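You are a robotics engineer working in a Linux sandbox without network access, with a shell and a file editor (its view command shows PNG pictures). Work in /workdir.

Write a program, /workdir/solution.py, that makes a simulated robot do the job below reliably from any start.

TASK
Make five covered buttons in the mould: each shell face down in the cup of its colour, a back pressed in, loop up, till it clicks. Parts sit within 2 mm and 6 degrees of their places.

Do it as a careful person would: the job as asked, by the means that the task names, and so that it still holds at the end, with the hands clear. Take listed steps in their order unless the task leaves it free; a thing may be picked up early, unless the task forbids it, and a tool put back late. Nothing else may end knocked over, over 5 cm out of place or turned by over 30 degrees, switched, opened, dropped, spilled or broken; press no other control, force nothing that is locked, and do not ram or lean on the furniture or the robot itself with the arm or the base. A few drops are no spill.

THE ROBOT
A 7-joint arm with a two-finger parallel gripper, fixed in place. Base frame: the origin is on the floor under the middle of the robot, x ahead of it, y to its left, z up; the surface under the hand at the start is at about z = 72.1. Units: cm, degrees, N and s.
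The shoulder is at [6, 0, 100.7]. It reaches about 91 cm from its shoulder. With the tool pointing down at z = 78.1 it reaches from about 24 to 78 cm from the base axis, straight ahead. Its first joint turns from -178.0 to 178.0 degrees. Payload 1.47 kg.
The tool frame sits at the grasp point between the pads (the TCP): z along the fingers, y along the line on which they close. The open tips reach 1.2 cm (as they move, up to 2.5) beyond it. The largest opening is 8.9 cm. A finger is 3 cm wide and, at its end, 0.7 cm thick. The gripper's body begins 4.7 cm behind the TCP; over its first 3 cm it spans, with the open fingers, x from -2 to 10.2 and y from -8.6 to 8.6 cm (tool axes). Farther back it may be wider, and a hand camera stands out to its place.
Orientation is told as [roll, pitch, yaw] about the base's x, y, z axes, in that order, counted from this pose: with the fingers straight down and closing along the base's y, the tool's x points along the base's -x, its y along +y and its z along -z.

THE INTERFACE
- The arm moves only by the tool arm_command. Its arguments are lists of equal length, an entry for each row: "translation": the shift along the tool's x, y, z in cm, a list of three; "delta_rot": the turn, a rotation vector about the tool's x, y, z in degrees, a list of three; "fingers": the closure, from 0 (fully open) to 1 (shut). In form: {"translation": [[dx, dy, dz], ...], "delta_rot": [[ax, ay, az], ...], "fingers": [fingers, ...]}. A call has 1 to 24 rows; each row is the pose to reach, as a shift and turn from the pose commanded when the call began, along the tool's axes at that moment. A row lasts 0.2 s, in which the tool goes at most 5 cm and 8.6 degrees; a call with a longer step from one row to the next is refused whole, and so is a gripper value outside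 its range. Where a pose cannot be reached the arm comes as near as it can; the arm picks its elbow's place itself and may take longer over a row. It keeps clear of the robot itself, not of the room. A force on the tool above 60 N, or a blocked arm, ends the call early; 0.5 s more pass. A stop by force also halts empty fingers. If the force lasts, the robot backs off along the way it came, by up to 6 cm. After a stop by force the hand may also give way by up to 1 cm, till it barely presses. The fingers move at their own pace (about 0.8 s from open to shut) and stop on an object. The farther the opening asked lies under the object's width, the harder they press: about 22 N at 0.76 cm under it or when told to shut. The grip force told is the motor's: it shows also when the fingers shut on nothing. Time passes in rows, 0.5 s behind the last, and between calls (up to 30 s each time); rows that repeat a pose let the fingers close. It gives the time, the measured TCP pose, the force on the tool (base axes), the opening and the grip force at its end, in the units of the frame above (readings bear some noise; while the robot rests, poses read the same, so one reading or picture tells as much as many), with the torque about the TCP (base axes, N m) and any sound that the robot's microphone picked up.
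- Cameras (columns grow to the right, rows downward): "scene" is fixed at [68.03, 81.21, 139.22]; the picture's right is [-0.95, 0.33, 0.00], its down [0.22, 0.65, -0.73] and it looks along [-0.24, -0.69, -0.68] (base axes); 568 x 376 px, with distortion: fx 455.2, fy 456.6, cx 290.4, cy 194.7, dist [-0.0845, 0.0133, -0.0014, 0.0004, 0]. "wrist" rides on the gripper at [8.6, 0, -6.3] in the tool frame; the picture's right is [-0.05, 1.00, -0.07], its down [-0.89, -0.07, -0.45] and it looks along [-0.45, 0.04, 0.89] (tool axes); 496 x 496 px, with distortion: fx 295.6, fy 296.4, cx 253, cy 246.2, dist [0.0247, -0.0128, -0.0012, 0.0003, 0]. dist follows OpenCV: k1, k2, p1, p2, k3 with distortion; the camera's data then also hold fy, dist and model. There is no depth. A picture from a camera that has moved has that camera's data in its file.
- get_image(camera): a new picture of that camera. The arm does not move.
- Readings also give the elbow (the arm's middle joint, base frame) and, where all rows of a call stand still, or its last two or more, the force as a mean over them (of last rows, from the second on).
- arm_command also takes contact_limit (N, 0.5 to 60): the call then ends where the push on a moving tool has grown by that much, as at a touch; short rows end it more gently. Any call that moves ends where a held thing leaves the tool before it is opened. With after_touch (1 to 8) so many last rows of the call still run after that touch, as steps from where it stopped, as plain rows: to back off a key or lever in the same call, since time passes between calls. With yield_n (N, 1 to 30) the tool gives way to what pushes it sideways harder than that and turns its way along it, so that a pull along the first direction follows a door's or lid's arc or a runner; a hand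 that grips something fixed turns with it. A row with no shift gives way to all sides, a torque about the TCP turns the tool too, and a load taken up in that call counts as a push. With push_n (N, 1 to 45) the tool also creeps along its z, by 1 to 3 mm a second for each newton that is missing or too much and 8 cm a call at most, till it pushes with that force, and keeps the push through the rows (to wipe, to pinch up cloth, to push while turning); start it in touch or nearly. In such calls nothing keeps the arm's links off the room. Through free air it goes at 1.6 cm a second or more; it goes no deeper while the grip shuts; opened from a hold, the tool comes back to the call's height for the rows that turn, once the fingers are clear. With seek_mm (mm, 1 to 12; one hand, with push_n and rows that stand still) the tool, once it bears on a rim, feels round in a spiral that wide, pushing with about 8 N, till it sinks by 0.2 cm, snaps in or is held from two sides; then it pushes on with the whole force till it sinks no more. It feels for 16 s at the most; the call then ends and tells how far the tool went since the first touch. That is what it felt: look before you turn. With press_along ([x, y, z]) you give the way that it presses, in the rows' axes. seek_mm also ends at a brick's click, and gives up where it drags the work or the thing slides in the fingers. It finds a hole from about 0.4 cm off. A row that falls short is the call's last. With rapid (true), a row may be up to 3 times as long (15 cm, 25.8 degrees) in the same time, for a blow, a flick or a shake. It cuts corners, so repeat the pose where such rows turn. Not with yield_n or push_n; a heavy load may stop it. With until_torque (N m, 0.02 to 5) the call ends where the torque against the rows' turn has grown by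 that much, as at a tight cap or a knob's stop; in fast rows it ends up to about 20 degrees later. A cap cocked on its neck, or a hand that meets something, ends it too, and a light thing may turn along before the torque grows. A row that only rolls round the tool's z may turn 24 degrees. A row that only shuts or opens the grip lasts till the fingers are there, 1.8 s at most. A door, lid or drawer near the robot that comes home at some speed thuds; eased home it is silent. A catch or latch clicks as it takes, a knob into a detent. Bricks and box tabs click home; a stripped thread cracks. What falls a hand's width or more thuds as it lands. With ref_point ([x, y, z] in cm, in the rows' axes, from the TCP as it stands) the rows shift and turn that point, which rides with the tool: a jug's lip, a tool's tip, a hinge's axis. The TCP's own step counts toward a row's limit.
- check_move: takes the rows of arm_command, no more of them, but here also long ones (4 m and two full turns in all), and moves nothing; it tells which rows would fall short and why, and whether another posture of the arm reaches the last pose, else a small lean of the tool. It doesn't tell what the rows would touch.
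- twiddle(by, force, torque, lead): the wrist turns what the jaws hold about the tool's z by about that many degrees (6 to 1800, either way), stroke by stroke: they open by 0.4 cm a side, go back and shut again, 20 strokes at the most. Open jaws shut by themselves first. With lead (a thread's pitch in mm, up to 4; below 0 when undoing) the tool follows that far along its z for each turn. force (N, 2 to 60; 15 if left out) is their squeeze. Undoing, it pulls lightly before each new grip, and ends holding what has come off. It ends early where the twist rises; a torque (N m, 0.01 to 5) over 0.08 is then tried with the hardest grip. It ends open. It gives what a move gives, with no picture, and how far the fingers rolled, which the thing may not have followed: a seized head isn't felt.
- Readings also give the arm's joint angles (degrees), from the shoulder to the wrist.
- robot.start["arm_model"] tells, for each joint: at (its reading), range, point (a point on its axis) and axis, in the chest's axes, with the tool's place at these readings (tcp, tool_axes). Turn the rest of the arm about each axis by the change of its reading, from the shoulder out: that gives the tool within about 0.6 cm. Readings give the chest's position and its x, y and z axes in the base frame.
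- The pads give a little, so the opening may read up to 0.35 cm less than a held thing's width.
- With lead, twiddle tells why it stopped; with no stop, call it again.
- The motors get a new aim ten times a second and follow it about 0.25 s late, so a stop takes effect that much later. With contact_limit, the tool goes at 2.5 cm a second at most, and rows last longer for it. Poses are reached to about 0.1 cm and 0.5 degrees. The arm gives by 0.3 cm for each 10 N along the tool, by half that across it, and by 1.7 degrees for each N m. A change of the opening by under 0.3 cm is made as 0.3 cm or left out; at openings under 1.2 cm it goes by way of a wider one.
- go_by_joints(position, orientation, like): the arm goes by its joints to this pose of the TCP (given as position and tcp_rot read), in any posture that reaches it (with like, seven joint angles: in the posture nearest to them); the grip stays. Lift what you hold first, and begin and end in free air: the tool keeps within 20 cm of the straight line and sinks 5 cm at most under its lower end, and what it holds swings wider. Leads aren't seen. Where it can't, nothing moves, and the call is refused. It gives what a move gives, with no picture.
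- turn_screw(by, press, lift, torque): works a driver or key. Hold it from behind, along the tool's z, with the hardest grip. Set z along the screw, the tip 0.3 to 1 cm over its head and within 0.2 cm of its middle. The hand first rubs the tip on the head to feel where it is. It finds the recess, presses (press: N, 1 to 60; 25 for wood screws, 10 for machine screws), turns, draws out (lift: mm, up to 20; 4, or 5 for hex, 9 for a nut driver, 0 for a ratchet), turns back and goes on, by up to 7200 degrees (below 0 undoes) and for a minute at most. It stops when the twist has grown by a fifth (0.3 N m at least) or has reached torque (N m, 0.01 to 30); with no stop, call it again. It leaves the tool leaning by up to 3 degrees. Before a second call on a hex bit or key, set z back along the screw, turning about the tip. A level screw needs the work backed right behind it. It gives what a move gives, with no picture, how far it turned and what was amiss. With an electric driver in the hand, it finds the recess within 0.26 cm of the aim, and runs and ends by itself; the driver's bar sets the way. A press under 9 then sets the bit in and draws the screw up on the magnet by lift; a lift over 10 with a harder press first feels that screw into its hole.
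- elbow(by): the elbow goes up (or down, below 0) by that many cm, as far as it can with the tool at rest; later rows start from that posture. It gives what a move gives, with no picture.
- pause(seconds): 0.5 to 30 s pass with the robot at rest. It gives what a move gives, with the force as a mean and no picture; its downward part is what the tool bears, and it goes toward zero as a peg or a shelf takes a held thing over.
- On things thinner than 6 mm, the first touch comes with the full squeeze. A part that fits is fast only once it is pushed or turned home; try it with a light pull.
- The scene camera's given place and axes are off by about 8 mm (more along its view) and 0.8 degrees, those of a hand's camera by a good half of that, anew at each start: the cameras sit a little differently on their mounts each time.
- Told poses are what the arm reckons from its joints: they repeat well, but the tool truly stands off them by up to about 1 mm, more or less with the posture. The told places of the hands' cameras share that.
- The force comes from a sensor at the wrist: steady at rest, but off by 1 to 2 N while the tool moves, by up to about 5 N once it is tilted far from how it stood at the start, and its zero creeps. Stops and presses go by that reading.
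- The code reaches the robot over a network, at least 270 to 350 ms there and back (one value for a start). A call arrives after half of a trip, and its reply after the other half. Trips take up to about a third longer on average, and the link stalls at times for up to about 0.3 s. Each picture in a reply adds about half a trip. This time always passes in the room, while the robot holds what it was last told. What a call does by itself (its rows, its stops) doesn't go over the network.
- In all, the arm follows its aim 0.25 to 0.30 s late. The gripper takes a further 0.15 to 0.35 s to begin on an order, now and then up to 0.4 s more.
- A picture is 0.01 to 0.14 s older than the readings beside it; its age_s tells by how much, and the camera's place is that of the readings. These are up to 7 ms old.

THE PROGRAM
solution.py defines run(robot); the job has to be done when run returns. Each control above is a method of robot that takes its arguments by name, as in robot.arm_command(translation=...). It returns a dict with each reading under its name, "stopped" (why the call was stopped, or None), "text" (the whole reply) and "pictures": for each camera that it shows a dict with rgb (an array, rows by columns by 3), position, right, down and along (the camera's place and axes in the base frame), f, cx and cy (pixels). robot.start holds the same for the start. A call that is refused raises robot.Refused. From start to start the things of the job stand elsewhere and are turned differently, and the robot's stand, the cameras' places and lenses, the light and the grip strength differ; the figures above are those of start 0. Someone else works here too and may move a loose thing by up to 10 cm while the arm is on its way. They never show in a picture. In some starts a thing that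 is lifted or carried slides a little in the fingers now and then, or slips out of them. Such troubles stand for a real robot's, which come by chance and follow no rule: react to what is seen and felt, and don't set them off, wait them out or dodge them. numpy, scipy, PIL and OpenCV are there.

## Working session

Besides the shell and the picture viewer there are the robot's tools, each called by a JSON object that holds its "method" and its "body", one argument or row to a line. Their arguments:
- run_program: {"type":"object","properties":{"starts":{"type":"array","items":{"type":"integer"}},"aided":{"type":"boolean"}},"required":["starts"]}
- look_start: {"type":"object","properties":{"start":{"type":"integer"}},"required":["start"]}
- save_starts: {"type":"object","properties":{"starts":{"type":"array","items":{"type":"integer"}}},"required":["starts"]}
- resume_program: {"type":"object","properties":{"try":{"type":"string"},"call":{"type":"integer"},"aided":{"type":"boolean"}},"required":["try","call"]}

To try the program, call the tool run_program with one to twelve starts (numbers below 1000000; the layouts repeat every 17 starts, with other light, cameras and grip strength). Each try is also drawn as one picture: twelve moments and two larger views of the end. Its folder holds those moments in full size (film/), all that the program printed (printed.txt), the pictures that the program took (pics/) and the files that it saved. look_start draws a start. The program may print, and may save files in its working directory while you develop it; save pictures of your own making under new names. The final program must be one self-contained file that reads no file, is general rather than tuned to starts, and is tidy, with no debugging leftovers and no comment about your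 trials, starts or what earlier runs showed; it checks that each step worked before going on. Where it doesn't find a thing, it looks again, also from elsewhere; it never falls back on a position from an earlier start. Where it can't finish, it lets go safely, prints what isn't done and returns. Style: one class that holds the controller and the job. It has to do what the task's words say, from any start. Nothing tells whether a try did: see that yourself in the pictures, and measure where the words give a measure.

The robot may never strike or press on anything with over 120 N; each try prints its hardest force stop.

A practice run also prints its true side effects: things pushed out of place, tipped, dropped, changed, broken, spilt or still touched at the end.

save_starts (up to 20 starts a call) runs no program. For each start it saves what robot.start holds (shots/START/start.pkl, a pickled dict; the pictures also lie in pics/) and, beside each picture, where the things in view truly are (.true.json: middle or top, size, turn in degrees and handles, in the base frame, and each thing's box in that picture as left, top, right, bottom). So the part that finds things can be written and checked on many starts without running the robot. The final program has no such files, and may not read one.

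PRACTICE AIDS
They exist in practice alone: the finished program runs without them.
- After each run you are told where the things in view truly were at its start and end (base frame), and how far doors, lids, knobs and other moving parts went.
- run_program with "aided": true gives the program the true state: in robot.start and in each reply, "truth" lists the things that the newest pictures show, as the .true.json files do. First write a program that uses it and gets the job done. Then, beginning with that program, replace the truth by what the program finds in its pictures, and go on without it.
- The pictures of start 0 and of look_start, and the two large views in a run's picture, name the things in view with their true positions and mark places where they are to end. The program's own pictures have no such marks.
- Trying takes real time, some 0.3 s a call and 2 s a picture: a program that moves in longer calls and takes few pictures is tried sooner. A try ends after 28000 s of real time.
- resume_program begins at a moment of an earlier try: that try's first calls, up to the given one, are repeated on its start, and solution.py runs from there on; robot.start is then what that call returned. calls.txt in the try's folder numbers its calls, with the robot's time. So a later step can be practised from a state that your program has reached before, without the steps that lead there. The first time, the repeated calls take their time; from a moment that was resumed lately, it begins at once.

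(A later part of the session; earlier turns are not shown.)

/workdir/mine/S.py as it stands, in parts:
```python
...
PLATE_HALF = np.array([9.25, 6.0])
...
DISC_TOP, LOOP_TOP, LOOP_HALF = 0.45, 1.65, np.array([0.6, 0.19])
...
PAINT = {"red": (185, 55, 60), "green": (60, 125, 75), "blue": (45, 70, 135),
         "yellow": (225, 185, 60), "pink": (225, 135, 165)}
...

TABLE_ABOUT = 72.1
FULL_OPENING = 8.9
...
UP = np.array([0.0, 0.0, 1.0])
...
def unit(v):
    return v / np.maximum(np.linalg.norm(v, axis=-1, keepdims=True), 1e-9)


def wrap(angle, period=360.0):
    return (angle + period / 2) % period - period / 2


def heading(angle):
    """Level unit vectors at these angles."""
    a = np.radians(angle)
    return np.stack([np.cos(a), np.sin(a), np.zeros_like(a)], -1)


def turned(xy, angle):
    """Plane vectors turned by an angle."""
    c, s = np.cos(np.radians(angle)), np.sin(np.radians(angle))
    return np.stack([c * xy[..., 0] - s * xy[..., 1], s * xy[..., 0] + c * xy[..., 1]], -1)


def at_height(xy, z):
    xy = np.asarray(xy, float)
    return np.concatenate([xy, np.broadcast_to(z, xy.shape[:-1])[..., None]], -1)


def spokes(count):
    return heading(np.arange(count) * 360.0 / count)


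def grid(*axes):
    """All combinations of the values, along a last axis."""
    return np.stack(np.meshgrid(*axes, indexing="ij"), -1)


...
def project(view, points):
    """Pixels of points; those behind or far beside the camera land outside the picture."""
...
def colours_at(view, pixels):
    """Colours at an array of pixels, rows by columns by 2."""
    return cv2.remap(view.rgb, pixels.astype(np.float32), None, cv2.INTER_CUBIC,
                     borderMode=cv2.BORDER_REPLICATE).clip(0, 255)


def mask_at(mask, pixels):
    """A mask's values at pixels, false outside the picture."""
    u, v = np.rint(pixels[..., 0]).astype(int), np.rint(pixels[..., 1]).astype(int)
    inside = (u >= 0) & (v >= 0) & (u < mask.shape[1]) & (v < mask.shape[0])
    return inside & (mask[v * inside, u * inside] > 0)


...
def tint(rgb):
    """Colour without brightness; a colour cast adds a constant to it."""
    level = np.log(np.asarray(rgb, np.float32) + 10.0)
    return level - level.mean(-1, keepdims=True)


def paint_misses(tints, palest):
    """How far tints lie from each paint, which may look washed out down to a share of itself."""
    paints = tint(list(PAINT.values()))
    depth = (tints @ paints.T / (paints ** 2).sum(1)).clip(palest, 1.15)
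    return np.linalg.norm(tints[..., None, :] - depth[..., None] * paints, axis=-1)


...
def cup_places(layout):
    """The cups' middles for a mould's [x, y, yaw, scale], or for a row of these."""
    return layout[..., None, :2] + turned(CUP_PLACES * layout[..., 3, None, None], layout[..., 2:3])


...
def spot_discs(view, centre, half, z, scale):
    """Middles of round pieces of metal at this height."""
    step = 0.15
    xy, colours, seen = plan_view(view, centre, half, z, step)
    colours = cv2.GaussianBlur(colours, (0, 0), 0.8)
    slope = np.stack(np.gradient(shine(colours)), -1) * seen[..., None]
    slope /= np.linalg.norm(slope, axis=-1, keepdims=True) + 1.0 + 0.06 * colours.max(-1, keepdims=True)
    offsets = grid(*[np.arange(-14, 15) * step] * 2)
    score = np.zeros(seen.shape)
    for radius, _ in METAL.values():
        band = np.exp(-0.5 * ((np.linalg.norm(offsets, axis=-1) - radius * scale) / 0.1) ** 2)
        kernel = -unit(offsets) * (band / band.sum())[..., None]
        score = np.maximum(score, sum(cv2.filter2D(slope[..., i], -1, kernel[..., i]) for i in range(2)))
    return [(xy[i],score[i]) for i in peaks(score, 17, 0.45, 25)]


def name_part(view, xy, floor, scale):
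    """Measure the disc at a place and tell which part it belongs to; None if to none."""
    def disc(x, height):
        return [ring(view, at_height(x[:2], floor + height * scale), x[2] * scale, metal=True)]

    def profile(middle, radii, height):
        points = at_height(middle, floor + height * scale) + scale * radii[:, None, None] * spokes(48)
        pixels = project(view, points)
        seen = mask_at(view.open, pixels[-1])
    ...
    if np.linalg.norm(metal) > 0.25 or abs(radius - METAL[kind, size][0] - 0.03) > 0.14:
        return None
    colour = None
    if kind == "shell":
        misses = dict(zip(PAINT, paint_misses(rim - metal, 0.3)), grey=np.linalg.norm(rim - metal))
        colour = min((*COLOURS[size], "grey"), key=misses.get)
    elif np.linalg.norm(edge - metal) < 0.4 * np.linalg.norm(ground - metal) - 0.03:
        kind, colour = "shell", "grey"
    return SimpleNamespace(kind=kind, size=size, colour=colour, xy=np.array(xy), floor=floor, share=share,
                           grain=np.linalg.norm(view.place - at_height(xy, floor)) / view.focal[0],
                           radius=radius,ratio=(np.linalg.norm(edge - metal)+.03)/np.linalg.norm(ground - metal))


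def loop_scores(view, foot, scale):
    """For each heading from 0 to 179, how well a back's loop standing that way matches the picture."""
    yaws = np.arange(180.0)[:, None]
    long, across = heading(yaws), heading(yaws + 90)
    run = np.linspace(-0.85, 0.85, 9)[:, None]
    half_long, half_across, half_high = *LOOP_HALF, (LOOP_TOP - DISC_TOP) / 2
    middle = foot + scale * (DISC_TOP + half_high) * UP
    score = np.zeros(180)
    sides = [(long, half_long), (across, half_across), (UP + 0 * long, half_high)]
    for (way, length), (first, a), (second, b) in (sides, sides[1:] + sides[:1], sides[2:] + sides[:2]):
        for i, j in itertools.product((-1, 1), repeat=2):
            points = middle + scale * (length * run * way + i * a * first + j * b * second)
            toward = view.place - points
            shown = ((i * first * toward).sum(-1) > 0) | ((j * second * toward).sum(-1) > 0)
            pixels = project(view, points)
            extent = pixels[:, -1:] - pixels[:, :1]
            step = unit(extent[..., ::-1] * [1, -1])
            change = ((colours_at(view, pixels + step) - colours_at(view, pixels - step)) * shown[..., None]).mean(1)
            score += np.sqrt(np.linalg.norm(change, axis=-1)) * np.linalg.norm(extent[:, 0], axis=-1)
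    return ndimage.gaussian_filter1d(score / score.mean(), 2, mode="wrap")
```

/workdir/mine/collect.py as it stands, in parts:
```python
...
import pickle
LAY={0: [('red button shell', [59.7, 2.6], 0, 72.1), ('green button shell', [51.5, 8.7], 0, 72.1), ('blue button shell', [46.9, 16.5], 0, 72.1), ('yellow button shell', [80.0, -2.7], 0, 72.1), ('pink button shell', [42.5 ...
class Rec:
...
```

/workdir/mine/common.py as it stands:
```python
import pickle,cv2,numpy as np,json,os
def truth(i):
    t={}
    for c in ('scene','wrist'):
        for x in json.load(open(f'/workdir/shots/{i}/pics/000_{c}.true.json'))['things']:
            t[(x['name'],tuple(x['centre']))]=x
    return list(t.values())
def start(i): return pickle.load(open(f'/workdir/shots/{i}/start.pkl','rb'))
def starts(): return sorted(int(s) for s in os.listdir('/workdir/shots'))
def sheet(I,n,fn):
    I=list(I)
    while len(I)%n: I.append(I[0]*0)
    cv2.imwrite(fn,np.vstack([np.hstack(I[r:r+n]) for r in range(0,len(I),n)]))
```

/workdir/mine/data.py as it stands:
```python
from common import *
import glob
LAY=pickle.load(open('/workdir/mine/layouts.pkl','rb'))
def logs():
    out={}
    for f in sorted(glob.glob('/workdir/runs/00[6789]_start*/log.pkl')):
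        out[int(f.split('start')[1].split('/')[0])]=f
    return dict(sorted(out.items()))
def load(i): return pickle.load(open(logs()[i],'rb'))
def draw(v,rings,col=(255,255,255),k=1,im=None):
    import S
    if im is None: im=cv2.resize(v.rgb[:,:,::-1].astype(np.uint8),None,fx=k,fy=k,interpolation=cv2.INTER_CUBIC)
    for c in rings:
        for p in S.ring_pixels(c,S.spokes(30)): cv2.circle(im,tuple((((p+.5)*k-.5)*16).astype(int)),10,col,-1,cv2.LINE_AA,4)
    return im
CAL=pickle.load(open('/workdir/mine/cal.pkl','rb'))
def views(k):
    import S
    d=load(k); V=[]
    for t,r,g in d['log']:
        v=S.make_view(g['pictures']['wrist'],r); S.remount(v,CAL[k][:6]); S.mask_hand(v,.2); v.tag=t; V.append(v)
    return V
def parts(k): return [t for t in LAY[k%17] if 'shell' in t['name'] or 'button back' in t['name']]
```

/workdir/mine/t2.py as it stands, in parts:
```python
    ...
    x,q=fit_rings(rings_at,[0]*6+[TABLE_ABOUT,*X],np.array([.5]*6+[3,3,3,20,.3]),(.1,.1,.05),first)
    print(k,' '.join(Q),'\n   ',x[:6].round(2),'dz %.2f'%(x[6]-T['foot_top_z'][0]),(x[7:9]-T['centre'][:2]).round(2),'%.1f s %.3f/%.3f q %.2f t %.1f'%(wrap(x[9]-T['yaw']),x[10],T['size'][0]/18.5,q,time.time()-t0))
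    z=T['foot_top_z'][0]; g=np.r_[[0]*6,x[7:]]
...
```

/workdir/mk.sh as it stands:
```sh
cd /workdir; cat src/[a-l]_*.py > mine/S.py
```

View /workdir/mine/s.png

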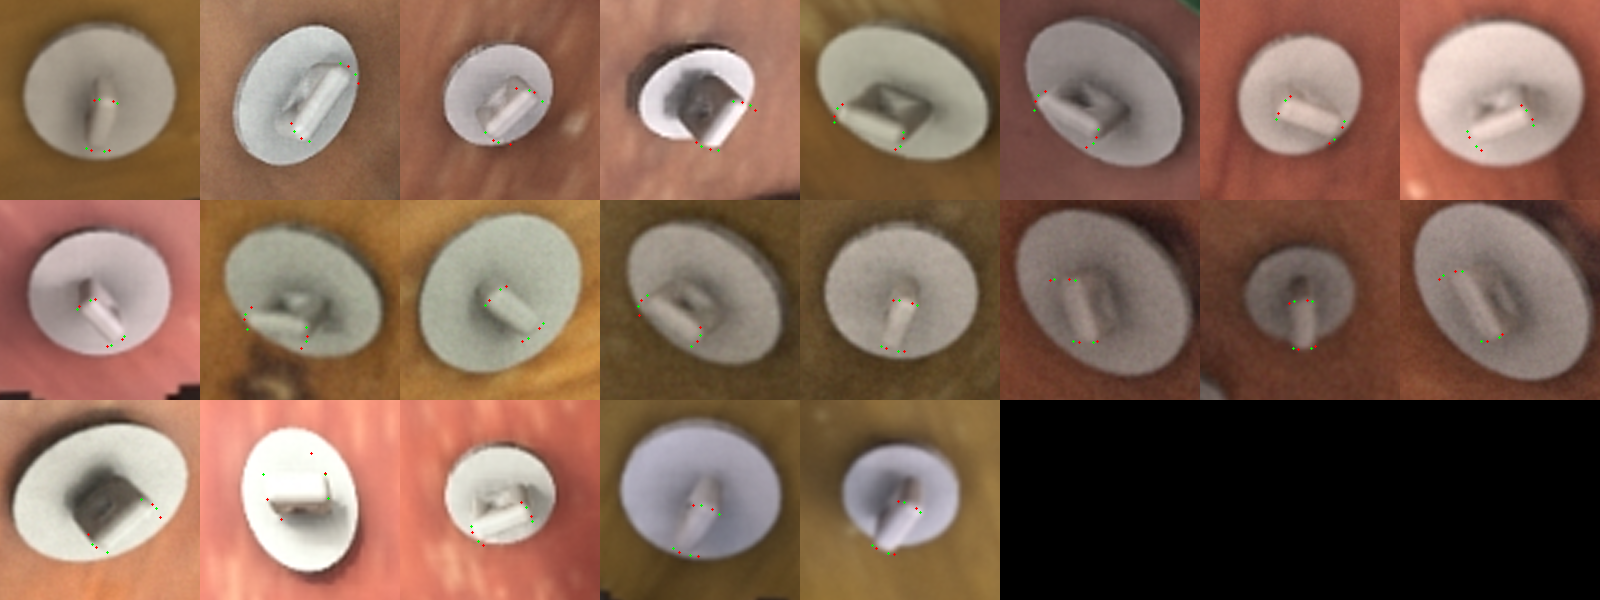

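```bash
cd /workdir/mine; cat > t8.py <<'E'
from data import *
from S import *
np.set_printoptions(suppress=True)
B=pickle.load(open('B.pkl','rb'))
def bar(view,foot,scale,h,w,L,mode,run=.5):
    yaws=np.arange(180.)[:,None]
    long=heading(yaws); middle=foot+scale*h*UP
    across=unit(np.cross(long,view.place-middle))
    axis=middle+scale*np.linspace(-run,run,11)[:,None]*long
    g=lambda o: colours_at(view,project(view,axis+scale*o*across)).mean(-1)
    if mode==0:
        d=np.stack([g(s*w)-g(s*(w+L)) for s in(-1,1)])
        sc=(np.sign(d)*np.sqrt(abs(d))).mean((0,2))
    elif mode==1:
        d=np.stack([g(s*w)-g(s*(w+L)) for s in(-1,1)])
        sc=d.mean((0,2))
    elif mode==2:
        P=np.stack([g(o) for o in np.linspace(-w-L,w+L,9)]) # across,yaw,run
        sc=np.log((np.diff(P,axis=0).mean(2)**2).mean(0)+.1)-np.log((np.diff(P,axis=2)**2).mean((0,2))+.1)
    elif mode==3:
        P=np.stack([g(o) for o in np.linspace(-w-L,w+L,9)]) # across,yaw,run
        sc=abs(np.diff(P,axis=0).mean(2)).mean(0)/(abs(np.diff(P,axis=2)).mean((0,2))+.5)
    return ndimage.gaussian_filter1d(sc,3,mode='wrap')
for b in B: 
    v=b[0]; u=project(v,b[1]).astype(int); o=np.maximum(u-60,0); v.rgb=v.rgb[o[1]:o[1]+120,o[0]:o[0]+120].astype(np.float32); v.middle=v.middle-o
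px=np.array([b[4]['px'] for b in B])
for mode in (0,1,2,3):
  for h in (1.4,1.47):
    for w,L in ((.05,.2),(.12,.15),(.1,.25)):
        E=np.array([wrap(bar(v,f,s,h,w,L,mode).argmax()-y,180) for v,f,s,y,r in B])
        print(mode,h,w,L,np.percentile(abs(E[px<.08]),[50,80,90,95,99,100]).round(),np.percentile(abs(E[px>.08]),[50,80,90,95,99,100]).round())
E
python3 t8.py
```

```text
0 1.4 0.05 0.2 [ 7. 42. 69. 78. 87. 88.] [14. 56. 74. 84. 89. 90.]
0 1.4 0.12 0.15 [ 5. 35. 70. 78. 87. 88.] [16. 56. 74. 76. 86. 89.]
0 1.4 0.1 0.25 [ 8. 39. 72. 78. 86. 88.] [16. 56. 74. 80. 86. 87.]
0 1.47 0.05 0.2 [ 3. 37. 70. 78. 86. 88.] [12. 55. 72. 84. 88. 90.]
0 1.47 0.12 0.15 [ 3. 36. 72. 78. 87. 88.] [12. 49. 69. 78. 86. 86.]
0 1.47 0.1 0.25 [ 6. 45. 74. 83. 90. 90.] [14. 59. 71. 78. 86. 86.]
1 1.4 0.05 0.2 [ 7. 42. 67. 78. 87. 88.] [13. 57. 71. 82. 87. 90.]
1 1.4 0.12 0.15 [10. 42. 70. 78. 88. 89.] [19. 54. 72. 84. 89. 89.]
1 1.4 0.1 0.25 [11. 42. 72. 79. 87. 88.] [20. 63. 74. 80. 86. 87.]
1 1.47 0.05 0.2 [ 4. 38. 71. 78. 87. 88.] [12. 54. 73. 81. 86. 89.]
1 1.47 0.12 0.15 [ 5. 33. 70. 78. 88. 88.] [13. 49. 66. 79. 86. 87.]
1 1.47 0.1 0.25 [ 9. 46. 76. 83. 90. 90.] [16. 61. 75. 78. 86. 90.]
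2 1.4 0.05 0.2 [ 2. 42. 68. 78. 86. 88.] [12. 50. 72. 76. 86. 86.]
2 1.4 0.12 0.15 [ 2. 42. 68. 78. 86. 88.] [12. 56. 72. 76. 86. 86.]
2 1.4 0.1 0.25 [ 3. 42. 68. 78. 86. 88.] [12. 50. 72. 76. 86. 86.]
2 1.47 0.05 0.2 [ 2. 42. 68. 78. 86. 88.] [12. 50. 72. 76. 86. 86.]
2 1.47 0.12 0.15 [ 2. 42. 68. 78. 86. 88.] [12. 56. 72. 76. 86. 86.]
2 1.47 0.1 0.25 [ 3. 42. 68. 78. 86. 88.] [12. 50. 72. 76. 86. 86.]
3 1.4 0.05 0.2 [ 2. 36. 68. 78. 86. 88.] [12. 61. 72. 75. 86. 86.]
3 1.4 0.12 0.15 [ 2. 37. 70. 78. 88. 88.] [11. 49. 68. 77. 86. 86.]
3 1.4 0.1 0.25 [ 3. 36. 68. 78. 86. 88.] [10. 50. 71. 77. 86. 89.]
3 1.47 0.05 0.2 [ 1. 36. 66. 78. 86. 88.] [10. 42. 68. 74. 86. 86.]
3 1.47 0.12 0.15 [ 1. 36. 68. 78. 86. 88.] [11. 54. 69. 76. 86. 86.]
3 1.47 0.1 0.25 [ 2. 36. 68. 78. 88. 89.] [10. 48. 66. 75. 86. 87.]
```

```bash
cd /workdir/mine; sed -i 's/^for b in B: $/import copy; B=[(copy.copy(b[0]),*b[1:]) for b in B]\nfor b in B:/' t8.py; python3 t8.py
```

```text
0 1.4 0.05 0.2 [ 3. 12. 18. 30. 65. 87.] [ 2.  6. 10. 16. 28. 75.]
0 1.4 0.12 0.15 [ 3. 11. 19. 23. 60. 87.] [ 2.  5.  8. 18. 27. 67.]
0 1.4 0.1 0.25 [ 4. 12. 21. 27. 69. 85.] [ 3.  6.  8. 18. 31. 71.]
0 1.47 0.05 0.2 [ 2.  5.  8. 13. 34. 82.] [ 2.  3.  4.  6. 10. 10.]
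0 1.47 0.12 0.15 [ 2.  5.  6. 10. 23. 72.] [ 2.  3.  6.  6. 12. 22.]
0 1.47 0.1 0.25 [ 3.  9. 13. 22. 64. 87.] [ 3.  5.  9. 13. 30. 68.]
1 1.4 0.05 0.2 [ 4.  9. 14. 31. 49. 67.] [ 2.  5. 10. 13. 19. 68.]
1 1.4 0.12 0.15 [ 6. 16. 20. 22. 58. 76.] [ 3.  6. 14. 19. 34. 63.]
1 1.4 0.1 0.25 [ 6. 19. 24. 28. 55. 60.] [ 4. 10. 20. 21. 39. 78.]
1 1.47 0.05 0.2 [ 2.  5.  6.  8. 11. 71.] [ 2.  4.  5.  6. 10. 12.]
1 1.47 0.12 0.15 [ 3.  8. 13. 17. 22. 76.] [ 2.  5.  6.  8. 18. 20.]
1 1.47 0.1 0.25 [ 5. 12. 18. 21. 55. 85.] [ 3.  7. 12. 14. 20. 29.]
2 1.4 0.05 0.2 [ 1.  3.  3.  5.  7. 10.] [ 2.  3.  4.  5.  9. 39.]
2 1.4 0.12 0.15 [ 1.  3.  4.  5.  7. 10.] [ 2.  3.  4.  5.  9. 42.]
2 1.4 0.1 0.25 [ 2.  3.  4.  5.  8. 12.] [ 2.  4.  5.  6. 11. 48.]
2 1.47 0.05 0.2 [1. 2. 3. 4. 5. 6.] [2. 3. 4. 5. 6. 6.]
2 1.47 0.12 0.15 [1. 3. 4. 4. 6. 6.] [2. 3. 4. 4. 6. 6.]
2 1.47 0.1 0.25 [ 2.  4.  5.  6. 11. 18.] [ 2.  4.  5.  5.  6. 10.]
3 1.4 0.05 0.2 [ 1.  2.  3.  5.  9. 11.] [1. 3. 4. 4. 4. 5.]
3 1.4 0.12 0.15 [ 1.  2.  4.  6.  9. 10.] [2. 3. 4. 4. 5. 6.]
3 1.4 0.1 0.25 [ 2.  3.  4.  5. 10. 14.] [2. 3. 4. 5. 6. 9.]
3 1.47 0.05 0.2 [1. 2. 3. 4. 6. 7.] [1. 3. 3. 4. 4. 4.]
3 1.47 0.12 0.15 [1. 2. 3. 4. 6. 8.] [2. 3. 3. 4. 4. 5.]
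3 1.47 0.1 0.25 [1. 3. 4. 5. 7. 9.] [1. 3. 4. 4. 6. 7.]
```

```bash
cd /workdir && python3 - <<'E'
s=open('src/d_parts.py').read()
a=s.index('def loop_scores')
s=s[:a]+'''def loop_heading(view, foot, scale):
    """Which way the bar of a back's loop runs, and how clearly it shows (above 1: at all)."""
    middle = foot + scale * (LOOP_TOP - LOOP_HALF[1]) * UP
    along = heading(np.arange(180.0))[:, None]
    across = unit(np.cross(along, view.place - middle))
    bar = middle + scale * np.linspace(-0.5, 0.5, 11)[:, None] * along
    greys = np.array([colours_at(view, project(view, bar + scale * offset * across)).mean(-1)
                      for offset in np.linspace(-0.25, 0.25, 9)])
    streaks = np.abs(np.diff(greys, axis=0).mean(2)).mean(0) / (np.abs(np.diff(greys, axis=2)).mean((0, 2)) + 0.5)
    streaks = ndimage.gaussian_filter1d(streaks, 3, mode="wrap")
    return float(streaks.argmax()), streaks.max()


'''
open('src/d_parts.py','w').write(s)
E
sh mk.sh; cd mine; sed -i "s/            x=p.xy$/            x=p.xy; p.loop=loop_heading(v,np.r_[x,z],s)/" t5.py; python3 t5.py; cat > t6.py <<'E'
from data import *
from S import *
from collections import Counter
R=pickle.load(open('R.pkl','rb'))
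for n in sorted({r['name'] for r in R}):
  for lo,hi in ((0,.09),(.09,1)):
    Q=[r for r in R if r['name']==n and r['inc']<45 and lo<r['px']<hi and r['whole']]
    A=np.array([[r['sc'],r['p'].share,r['p'].loop[1],r['p'].ratio,np.linalg.norm(r['err']-(CAL[r['k']][7:9]-[t for t in LAY[r['k']] if t['name']=='button mould'][0]['centre'][:2]))] for r in Q])
    print('%-20s'%n,len(A),*[np.percentile(A[:,i],[0,50,95,100]).round(2) for i in range(5)])
    print('       ',dict(Counter((r['p'].kind+r['p'].size+str(r['p'].colour)) for r in Q)))
print([(r['k'],r['j'],r['p'].xy.round(),round(r['sc'],2),round(r['p'].share,2),int(r['inc'])) for r in R if r['name']=='none' and r['p'].share>.72])
E
python3 t6.py
```

```text
79.04661631584167
[(3, 0, 'yellow button shell', 34), (9, 5, 'grey button shell', 33), (10, 2, 'pink button shell', 39), (12, 5, 'yellow button shell', 16), (12, 23, 'yellow button shell', 29), (14, 0, 'red button shell', 35)]
blue button shell    30 [0.73 0.81 0.84 0.85] [0.93 1.   1.   1.  ] [0.17 0.49 1.15 1.35] [0.49 0.73 1.24 1.3 ] [0.01 0.1  0.18 0.2 ]
        {'shelllargeblue': 30}
blue button shell    60 [0.71 0.79 0.83 0.84] [0.97 1.   1.   1.  ] [0.19 0.48 1.46 2.59] [0.2  0.54 0.99 1.27] [0.02 0.12 0.21 0.22]
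        {'shelllargeblue': 55, 'shelllargegrey': 5}
green button shell   36 [0.75 0.81 0.84 0.85] [0.97 1.   1.   1.  ] [0.22 0.49 0.95 1.45] [0.36 0.54 0.86 0.88] [0.05 0.12 0.18 0.2 ]
        {'shelllargegreen': 36}
green button shell   58 [0.68 0.8  0.83 0.83] [0.85 1.   1.   1.  ] [0.12 0.52 1.35 1.92] [0.19 0.41 0.71 0.82] [0.02 0.12 0.21 0.25]
        {'shelllargegreen': 54, 'shelllargegrey': 4}
grey button shell    32 [0.59 0.77 0.83 0.84] [0.28 1.   1.   1.  ] [0.17 0.42 1.03 1.4 ] [0.05 0.14 0.42 0.55] [0.05 0.11 0.23 0.4 ]
        {'shelllargegrey': 29, 'backlargeNone': 3}
grey button shell    57 [0.67 0.8  0.83 0.84] [0.75 0.98 1.   1.  ] [0.1  0.44 1.66 2.28] [0.06 0.17 0.32 0.38] [0.03 0.15 0.23 0.28]
        {'shelllargegrey': 57}
large button back    103 [0.76 0.81 0.85 0.86] [0.82 1.   1.   1.  ] [0.88 2.54 4.51 6.69] [0.76 0.97 1.09 1.18] [0.02 0.11 0.2  0.3 ]
        {'backlargeNone': 103}
large button back    170 [0.73 0.79 0.84 0.85] [0.92 1.   1.   1.  ] [0.74 2.08 4.13 4.76] [0.56 0.83 0.99 1.13] [0.03 0.12 0.19 0.22]
        {'backlargeNone': 170}
none                 389 [0.45 0.5  0.59 0.64] [0.   0.3  0.43 0.48] [0.2  0.83 4.64 8.68] [ 0.06  0.62  1.74 16.76] [ 2.69 11.33 15.28 19.12]
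        {'shellsmallyellow': 77, 'shellsmallgrey': 64, 'backlargeNone': 35, 'shelllargered': 47, 'shelllargegreen': 22, 'backsmallNone': 82, 'shelllargegrey': 31, 'shellsmallpink': 27, 'shelllargeblue': 4}
none                 592 [0.45 0.5  0.61 0.65] [0.13 0.47 0.62 0.77] [0.17 0.86 2.99 5.01] [ 0.05  0.49  1.58 12.22] [ 1.28 12.33 37.88 54.17]
        {'backsmallNone': 102, 'shellsmallgrey': 124, 'shellsmallyellow': 131, 'shellsmallpink': 91, 'shelllargered': 53, 'shelllargegrey': 50, 'backlargeNone': 23, 'shelllargegreen': 12, 'shelllargeblue': 6}
pink button shell    36 [0.67 0.79 0.84 0.84] [0.75 1.   1.   1.  ] [0.44 0.94 2.14 2.55] [0.33 0.61 0.91 0.92] [0.02 0.1  0.18 0.21]
        {'shellsmallpink': 36}
pink button shell    52 [0.62 0.75 0.8  0.82] [0.63 0.98 1.   1.  ] [0.29 0.6  2.   4.  ] [0.27 0.49 0.75 0.83] [0.03 0.12 0.23 0.28]
        {'shellsmallpink': 51, 'backsmallNone': 1}
red button shell     34 [0.79 0.84 0.86 0.87] [1. 1. 1. 1.] [0.25 0.47 1.06 2.17] [0.67 1.15 1.78 1.96] [0.05 0.13 0.17 0.22]
        {'shelllargered': 34}
red button shell     63 [0.76 0.82 0.84 0.86] [0.92 1.   1.   1.  ] [0.21 0.47 1.28 1.72] [0.58 0.87 1.36 1.66] [0.05 0.12 0.2  0.27]
        {'shelllargered': 63}
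small button back    70 [0.65 0.79 0.84 0.86] [0.43 0.94 1.   1.  ] [1.07 2.85 4.5  5.76] [0.81 0.98 1.07 1.11] [0.02 0.11 0.21 0.26]
        {'backsmallNone': 70}
small button back    120 [0.66 0.78 0.83 0.85] [0.8 1.  1.  1. ] [0.62 2.38 3.93 4.98] [0.6  0.83 0.97 1.01] [0.02 0.11 0.2  0.25]
        {'backsmallNone': 120}
yellow button shell  29 [0.76 0.84 0.87 0.87] [0.93 1.   1.   1.  ] [0.41 0.92 2.42 3.05] [0.95 1.31 1.86 1.89] [0.01 0.11 0.21 0.22]
        {'shellsmallyellow': 29}
yellow button shell  62 [0.54 0.81 0.84 0.85] [0.58 1.   1.   1.  ] [0.22 0.85 2.77 3.24] [0.2  0.89 1.41 1.46] [0.01 0.14 0.24 0.26]
        {'shellsmallyellow': 61, 'shellsmallpink': 1}
[(4, 3, array([94., 24.]), np.float64(0.53), np.float64(0.75), 26), (5, 2, array([101.,   6.]), np.float64(0.63), np.float64(0.77), 35), (8, 5, array([75., 74.]), np.float64(0.45), np.float64(0.77), 44), (11, 2, array([101.,   7.]), np.float64(0.57), np.float64(0.75), 34), (11, 19, array([56., 22.]), np.float64(0.48), np.float64(0.73), 46), (11, 19, array([56., 14.]), np.float64(0.48), np.float64(0.78), 52), (12, 1, array([43., 16.]), np.float64(0.46), np.float64(0.77), 20)]
```

```bash
cd /workdir && python3 - <<'E'
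s=open('src/d_parts.py').read()
s=s.replace('''"""Middles of round pieces of metal at this height."""''','''"""Middles of round pieces of metal at this height, each with its roundness."""''')
s=s.replace("[(xy[i],score[i])","[(xy[i], score[i])")
s=s.replace("def name_part(view, xy, floor, scale):","def name_part(view, xy, roundness, floor, scale):")
a=s.index("    return SimpleNamespace(kind=kind"); b=s.index("def loop_heading")
s=s[:a]+'''    foot = at_height(xy, floor)
    return SimpleNamespace(kind=kind, size=size, colour=colour, foot=foot, loop=loop_heading(view, foot, scale)[0],
                           trust=np.clip((share - 0.4) / 0.5, 0, 1) * min((roundness - 0.35) / 0.35, 1),
                           grain=np.linalg.norm(view.place - foot) ** 2 / (view.place[2] - floor) / view.focal[0])


def find_parts(view, centre, half, floor, scale):
    """The shells and backs that lie the right way up on a level surface."""
    parts = [name_part(view, xy, roundness, floor, scale)
             for xy, roundness in spot_discs(view, centre, half, floor + 0.55, scale)]
    return [part for part in parts if part and part.trust > 0.1]


'''+s[b:]
open('src/d_parts.py','w').write(s)
E
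cat > src/e_room.py <<'E'
# ---------------------------------------------------------------- the room

def bare_table(view, wood):
    """Which pixels show wood of this tint, be it in shade or in sheen."""
    tints = tint(cv2.GaussianBlur(view.rgb, (0, 0), 1.2))
    depth = (tints @ wood / (wood @ wood)).clip(0.55, 1.5)
    miss = np.linalg.norm(tints - depth[..., None] * wood, axis=-1)
    bare = (miss < 0.05 + 0.07 * np.linalg.norm(wood)) & (miss < paint_misses(tints, 0.5)[..., -1]) & (view.open > 0)
    return cv2.morphologyEx(bare.astype(np.uint8), cv2.MORPH_OPEN, np.ones((5, 5), np.uint8))


E
sh mk.sh; cd mine; cat > t9.py <<'E'
from data import *
from S import *
I=[]
for k in logs():
    d=load(k)
    for t,r,g in d['log']:
        for x in g['truth']:
            dd=min(np.linalg.norm(np.subtract(x['centre'],y['centre'])) for y in LAY[k] if y['name']==x['name']) if any(y['name']==x['name'] for y in LAY[k]) else 0
            if dd>.3: print('moved',k,t,x['name'],dd)
    V=views(k); c=CAL[k]
    W=[]
    for v in V[:7]:
        p=project(v,np.r_[c[7:9],c[6]]+np.array([12,14])[:,None,None]*spokes(40)); W.append(tint(colours_at(v,p))[mask_at(v.open,p)])
    wood=np.median(np.concatenate(W),0); print(k,wood.round(2))
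    if k in (6,8,14,11,1,15,4,16,5,2):
      for j in (0,4):
        v=V[j]; im=v.rgb[:,:,::-1].astype(np.uint8).copy(); m=bare_table(v,wood)>0
        im[m]=(im[m]*.5+[0,110,0]).astype(np.uint8); I.append(cv2.resize(im,(380,380),interpolation=cv2.INTER_AREA))
sheet(I,5,'s.png')
E
python3 t9.py
```

```text
0 [ 0.39  0.09 -0.48]
1 [ 0.25 -0.01 -0.25]
2 [ 0.33  0.1  -0.43]
3 [ 0.42  0.15 -0.57]
4 [ 0.32 -0.05 -0.27]
5 [ 0.36  0.07 -0.43]
6 [ 0.27 -0.1  -0.17]
7 [ 0.4  -0.11 -0.29]
8 [ 0.32 -0.14 -0.19]
9 [ 0.4   0.07 -0.46]
10 [ 0.29  0.06 -0.36]
11 [ 0.4  -0.06 -0.34]
12 [ 0.32  0.12 -0.44]
13 [ 0.43 -0.02 -0.41]
14 [ 0.41 -0.12 -0.29]
15 [ 0.25  0.06 -0.31]
16 [ 0.33  0.   -0.33]
```

View /workdir/mine/s.png

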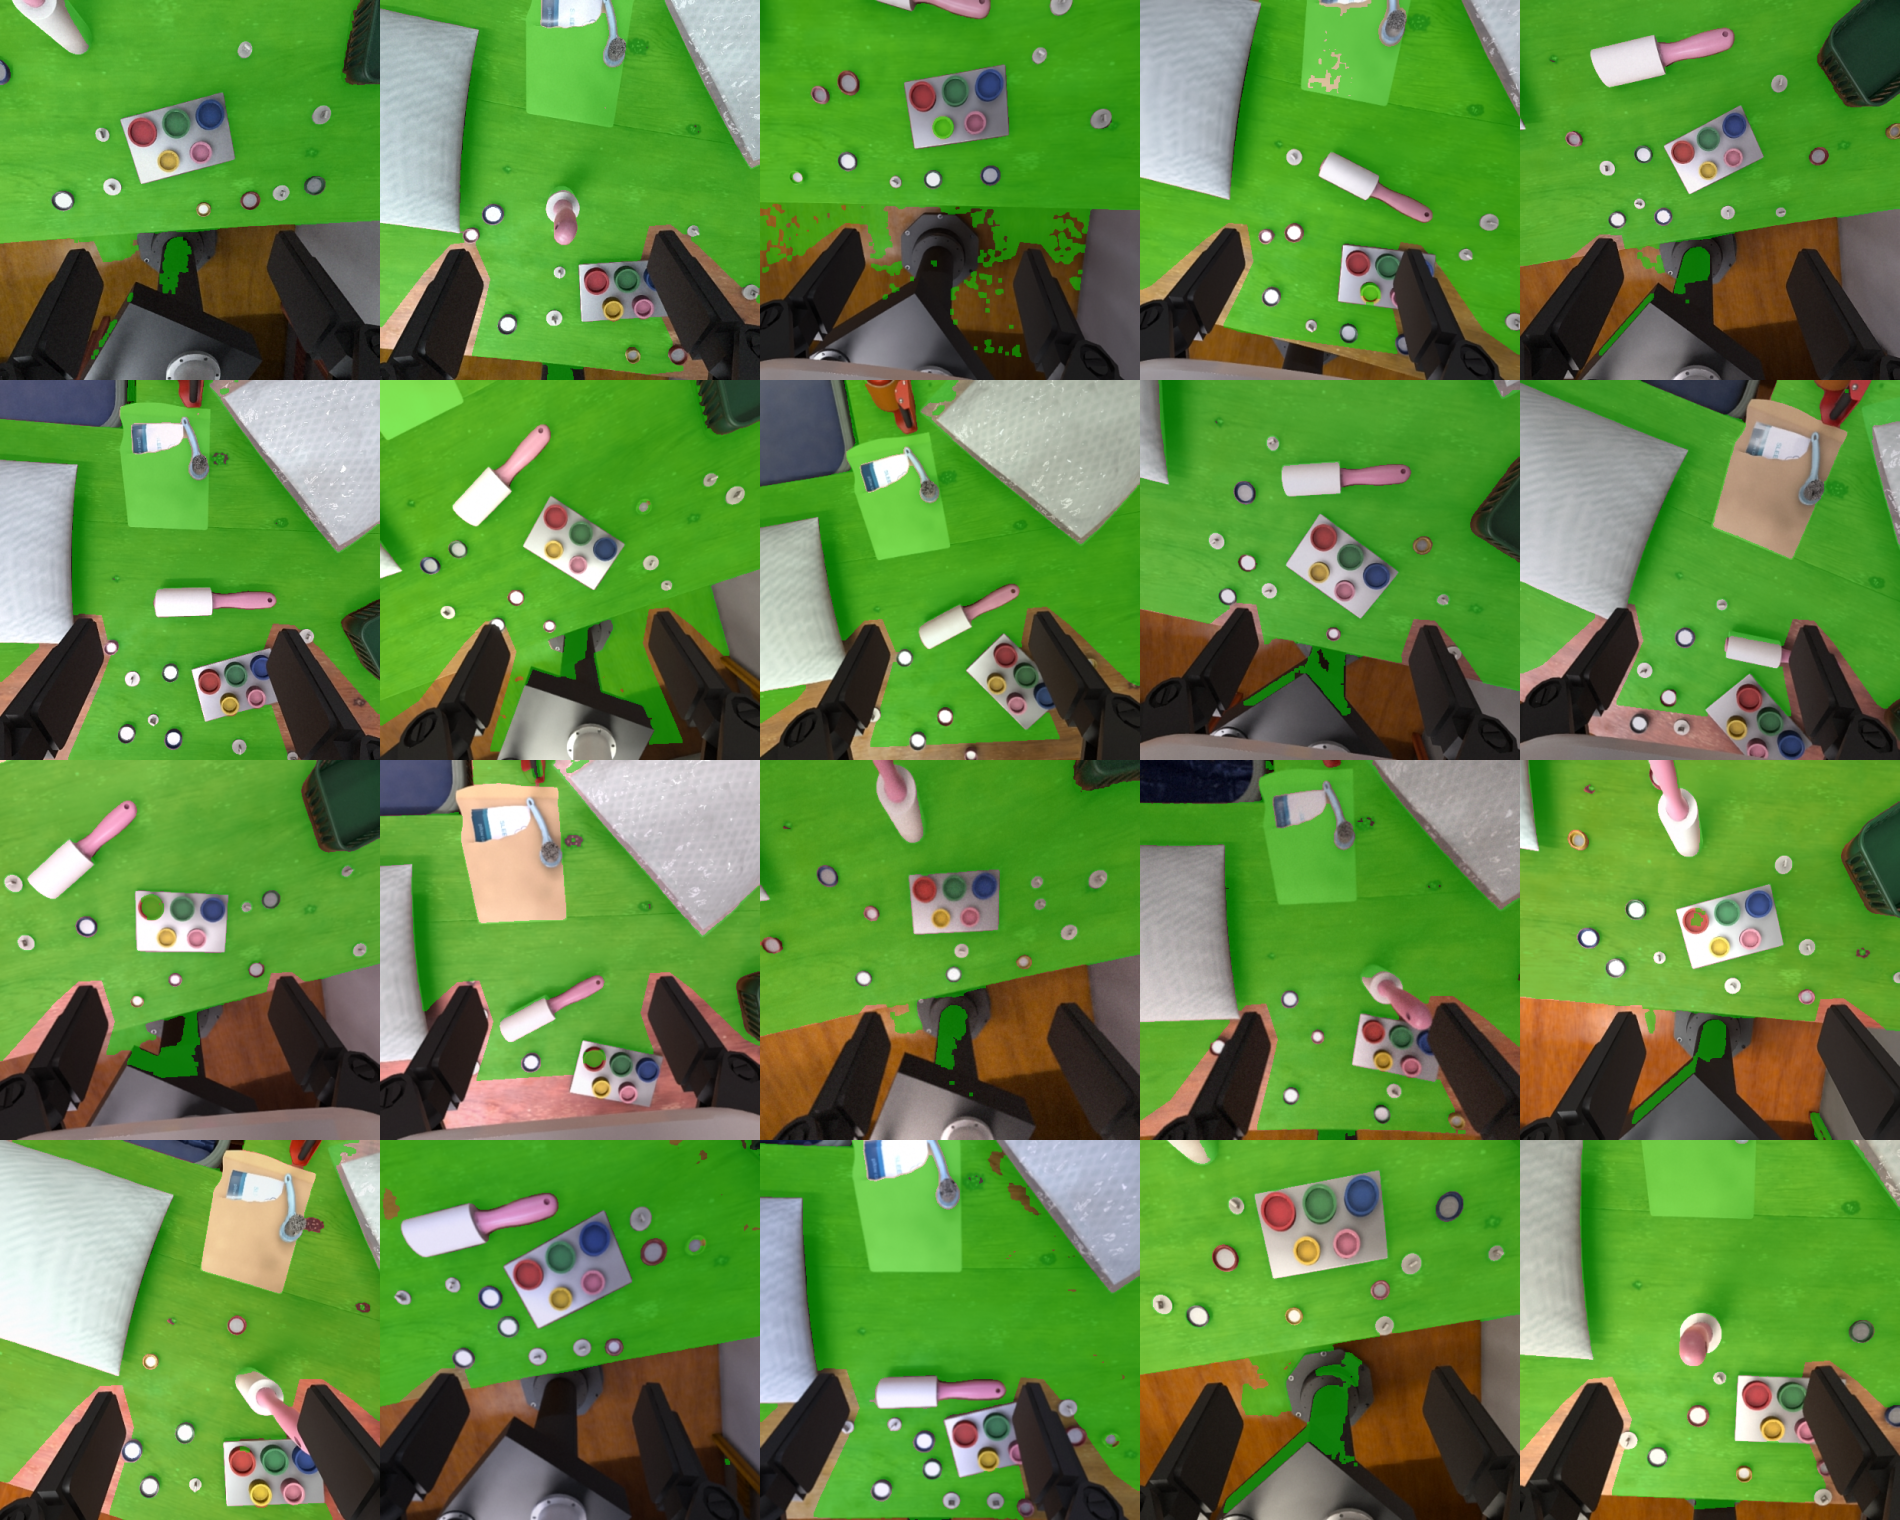

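```bash
cd /workdir && cat > src/e_room.py <<'E'
# ---------------------------------------------------------------- the room

def wood_tint(views, middle):
    """The table's tint round a point on it."""
    around = middle + np.array([12.0, 14.0])[:, None, None] * spokes(40)
    samples = [tint(colours_at(view, project(view, around)))[mask_at(view.open, project(view, around))]
               for view in views]
    return np.median(np.concatenate(samples), axis=0)


def bare_table(view, wood):
    """Which pixels show wood of this tint, be it in shade or in sheen."""
    tints = tint(cv2.GaussianBlur(view.rgb, (0, 0), 1.2))
    depth = (tints @ wood / (wood @ wood)).clip(0.65, 1.5)
    miss = np.linalg.norm(tints - depth[..., None] * wood, axis=-1)
    pink = paint_misses(tints, 0.5)[..., list(PAINT).index("pink")]
    bare = (miss < np.minimum(0.05 + 0.07 * np.linalg.norm(wood), pink)) & (view.rgb.max(-1) > 45) & (view.open > 0)
    return cv2.dilate(cv2.erode(bare.astype(np.uint8), np.ones((7, 7), np.uint8)), np.ones((5, 5), np.uint8))


def plate_distance(xy, layout):
    """How far points lie beside the mould's plate."""
    return np.linalg.norm((np.abs(turned(xy - layout[:2], -layout[2])) - PLATE_HALF * layout[3]).clip(0), axis=-1)


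def map_room(views, table, layout, parts):
    """Distances to the other things on the table, in cells of 1 cm: these fill what hides the wood."""
    middle = at_height(layout[:2], table)
    cells = middle + grid(np.arange(-50.0, 51), np.arange(-50.0, 51), np.arange(0.5, 40))
    wood = wood_tint(views, middle)
    solid = cells[..., 2] < table + TALLEST
    sightings = np.zeros(solid.shape[:2], int)
    for view in views:
        bare = bare_table(view, wood)
        sightings += mask_at(bare, project(view, cells[:, :, 0]))
        solid[solid] = ~mask_at(bare, project(view, cells[solid]))
    areas = ndimage.label(ndimage.binary_opening(sightings > 0, np.ones((5, 5))))[0]
    widest = np.argwhere(areas == np.bincount(areas[areas > 0]).argmax())
    top = cv2.fillConvexPoly(np.zeros(areas.shape, np.uint8), cv2.convexHull(widest[:, ::-1].astype(np.int32)), 1)
    known = plate_distance(cells[:, :, 0, :2], layout) < 1.5
    for part in parts:
        known |= np.linalg.norm(cells[:, :, 0] - part.foot, axis=-1) < 2.5
    solid &= ndimage.binary_erosion(top, iterations=3, border_value=1)[..., None]
    solid[:, :, :3] &= ~known[..., None]
    solid[plate_distance(cells[:, :, 0, :2], layout) < 1.5] = False
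    feet = np.zeros_like(solid[:, :, :8])
    feet[:, :, 2] = ndimage.binary_opening(solid[:, :, 2], np.ones((3, 3)))
    solid[:, :, :8] = ndimage.binary_propagation(feet, mask=solid[:, :, :8])
    for level in range(8, solid.shape[2]):
        solid[:, :, level] &= solid[:, :, level - 1]
    return SimpleNamespace(corner=cells[0, 0, 0], distances=ndimage.distance_transform_edt(~solid) - 0.5)


E
sed -i 's/^TABLE_ABOUT = 72.1/TABLE_ABOUT = 72.1\nTALLEST = 25.0/' src/a_head.py
sh mk.sh; cd mine; cat > t10.py <<'E'
from data import *
from S import *
import time
I=[]
for k in logs():
    V=views(k); c=CAL[k]; t0=time.time()
    P=[SimpleNamespace(foot=np.r_[p['centre'][:2],c[6]]) for p in parts(k)]
    room=map_room([v for v in V if v.tag=='survey'],c[6],c[7:],P)
    solid=room.distances<0; H=(solid*np.arange(1,41)).max(2)
    im=cv2.applyColorMap((H*10).clip(0,255).astype(np.uint8),cv2.COLORMAP_TURBO); im[H==0]=30
    im=cv2.resize(im,None,fx=3.6,fy=3.6,interpolation=cv2.INTER_NEAREST)
    f=lambda p:tuple((((np.array(p[:2])-room.corner[:2]+.5)*3.6)[::-1]).astype(int))
    for p in P: cv2.circle(im,f(p.foot),6,(255,255,255),1)
    for p in cup_places(c[7:]): cv2.circle(im,f(p),8,(200,200,0),1)
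    cv2.circle(im,f([6,0]),8,(0,0,255),-1)
    for t in LAY[k]:
        if t['name']=='lint roller' and t['tilt']==90:
            q=np.array(t['centre'][:2])-room.corner[:2]; print(k,t['size'],t['foot_top_z'],ndimage.map_coordinates(room.distances,np.c_[np.tile(q,(26,1)),np.arange(26)].T,order=1).round(1))
    cv2.putText(im,str(k),(5,350),0,.7,(255,255,255),2); I.append(im)
print(time.time()-t0)
sheet(I,5,'s.png')
E
python3 t10.py
```

```text
1 [21.4, 5.1, 5.1] [72.0, 93.4] [17.2 17.  16.7 16.5 16.3 16.1 16.  16.  16.  16.  16.  16.1 16.3 16.5
 16.8 17.1 17.4 17.9 18.3 18.8 19.3 19.9 20.5 21.  21.7 22.3]
3 [20.7, 4.9, 4.9] [72.1, 92.8] [-0.5 -0.5 -0.5 -0.5 -0.5 -0.5 -0.5 -0.5 -0.5 -0.5 -0.5 -0.5 -0.5 -0.5
 -0.5 -0.5 -0.5 -0.5 -0.5 -0.5 -0.5 -0.5 -0.5 -0.5 -0.5  0.5]
11 [21.7, 5.1, 5.1] [71.5, 93.3] [-0.  -0.5 -0.5 -0.5 -0.5 -0.5 -0.5 -0.5 -0.5 -0.5 -0.5 -0.5 -0.5 -0.5
 -0.5 -0.5 -0.5 -0.5 -0.5 -0.5 -0.5 -0.5 -0.5 -0.5 -0.5  0.5]
14 [21.8, 5.2, 5.2] [72.4, 94.3] [-0.5 -0.5 -0.5 -0.5 -0.5 -0.5 -0.5 -0.5 -0.5 -0.5 -0.5 -0.5 -0.5 -0.5
 -0.5 -0.5 -0.5 -0.5 -0.5 -0.5 -0.5 -0.5 -0.5 -0.5 -0.5  0.5]
16 [22.5, 5.3, 5.3] [72.8, 95.3] [17.5 17.3 17.3 17.2 17.2 17.3 17.3 17.5 17.7 17.9 18.2 18.4 18.7 19.
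 19.4 19.8 20.1 20.5 20.8 21.1 21.4 21.8 22.2 22.5 22.7 23. ]
0.4814908504486084
```

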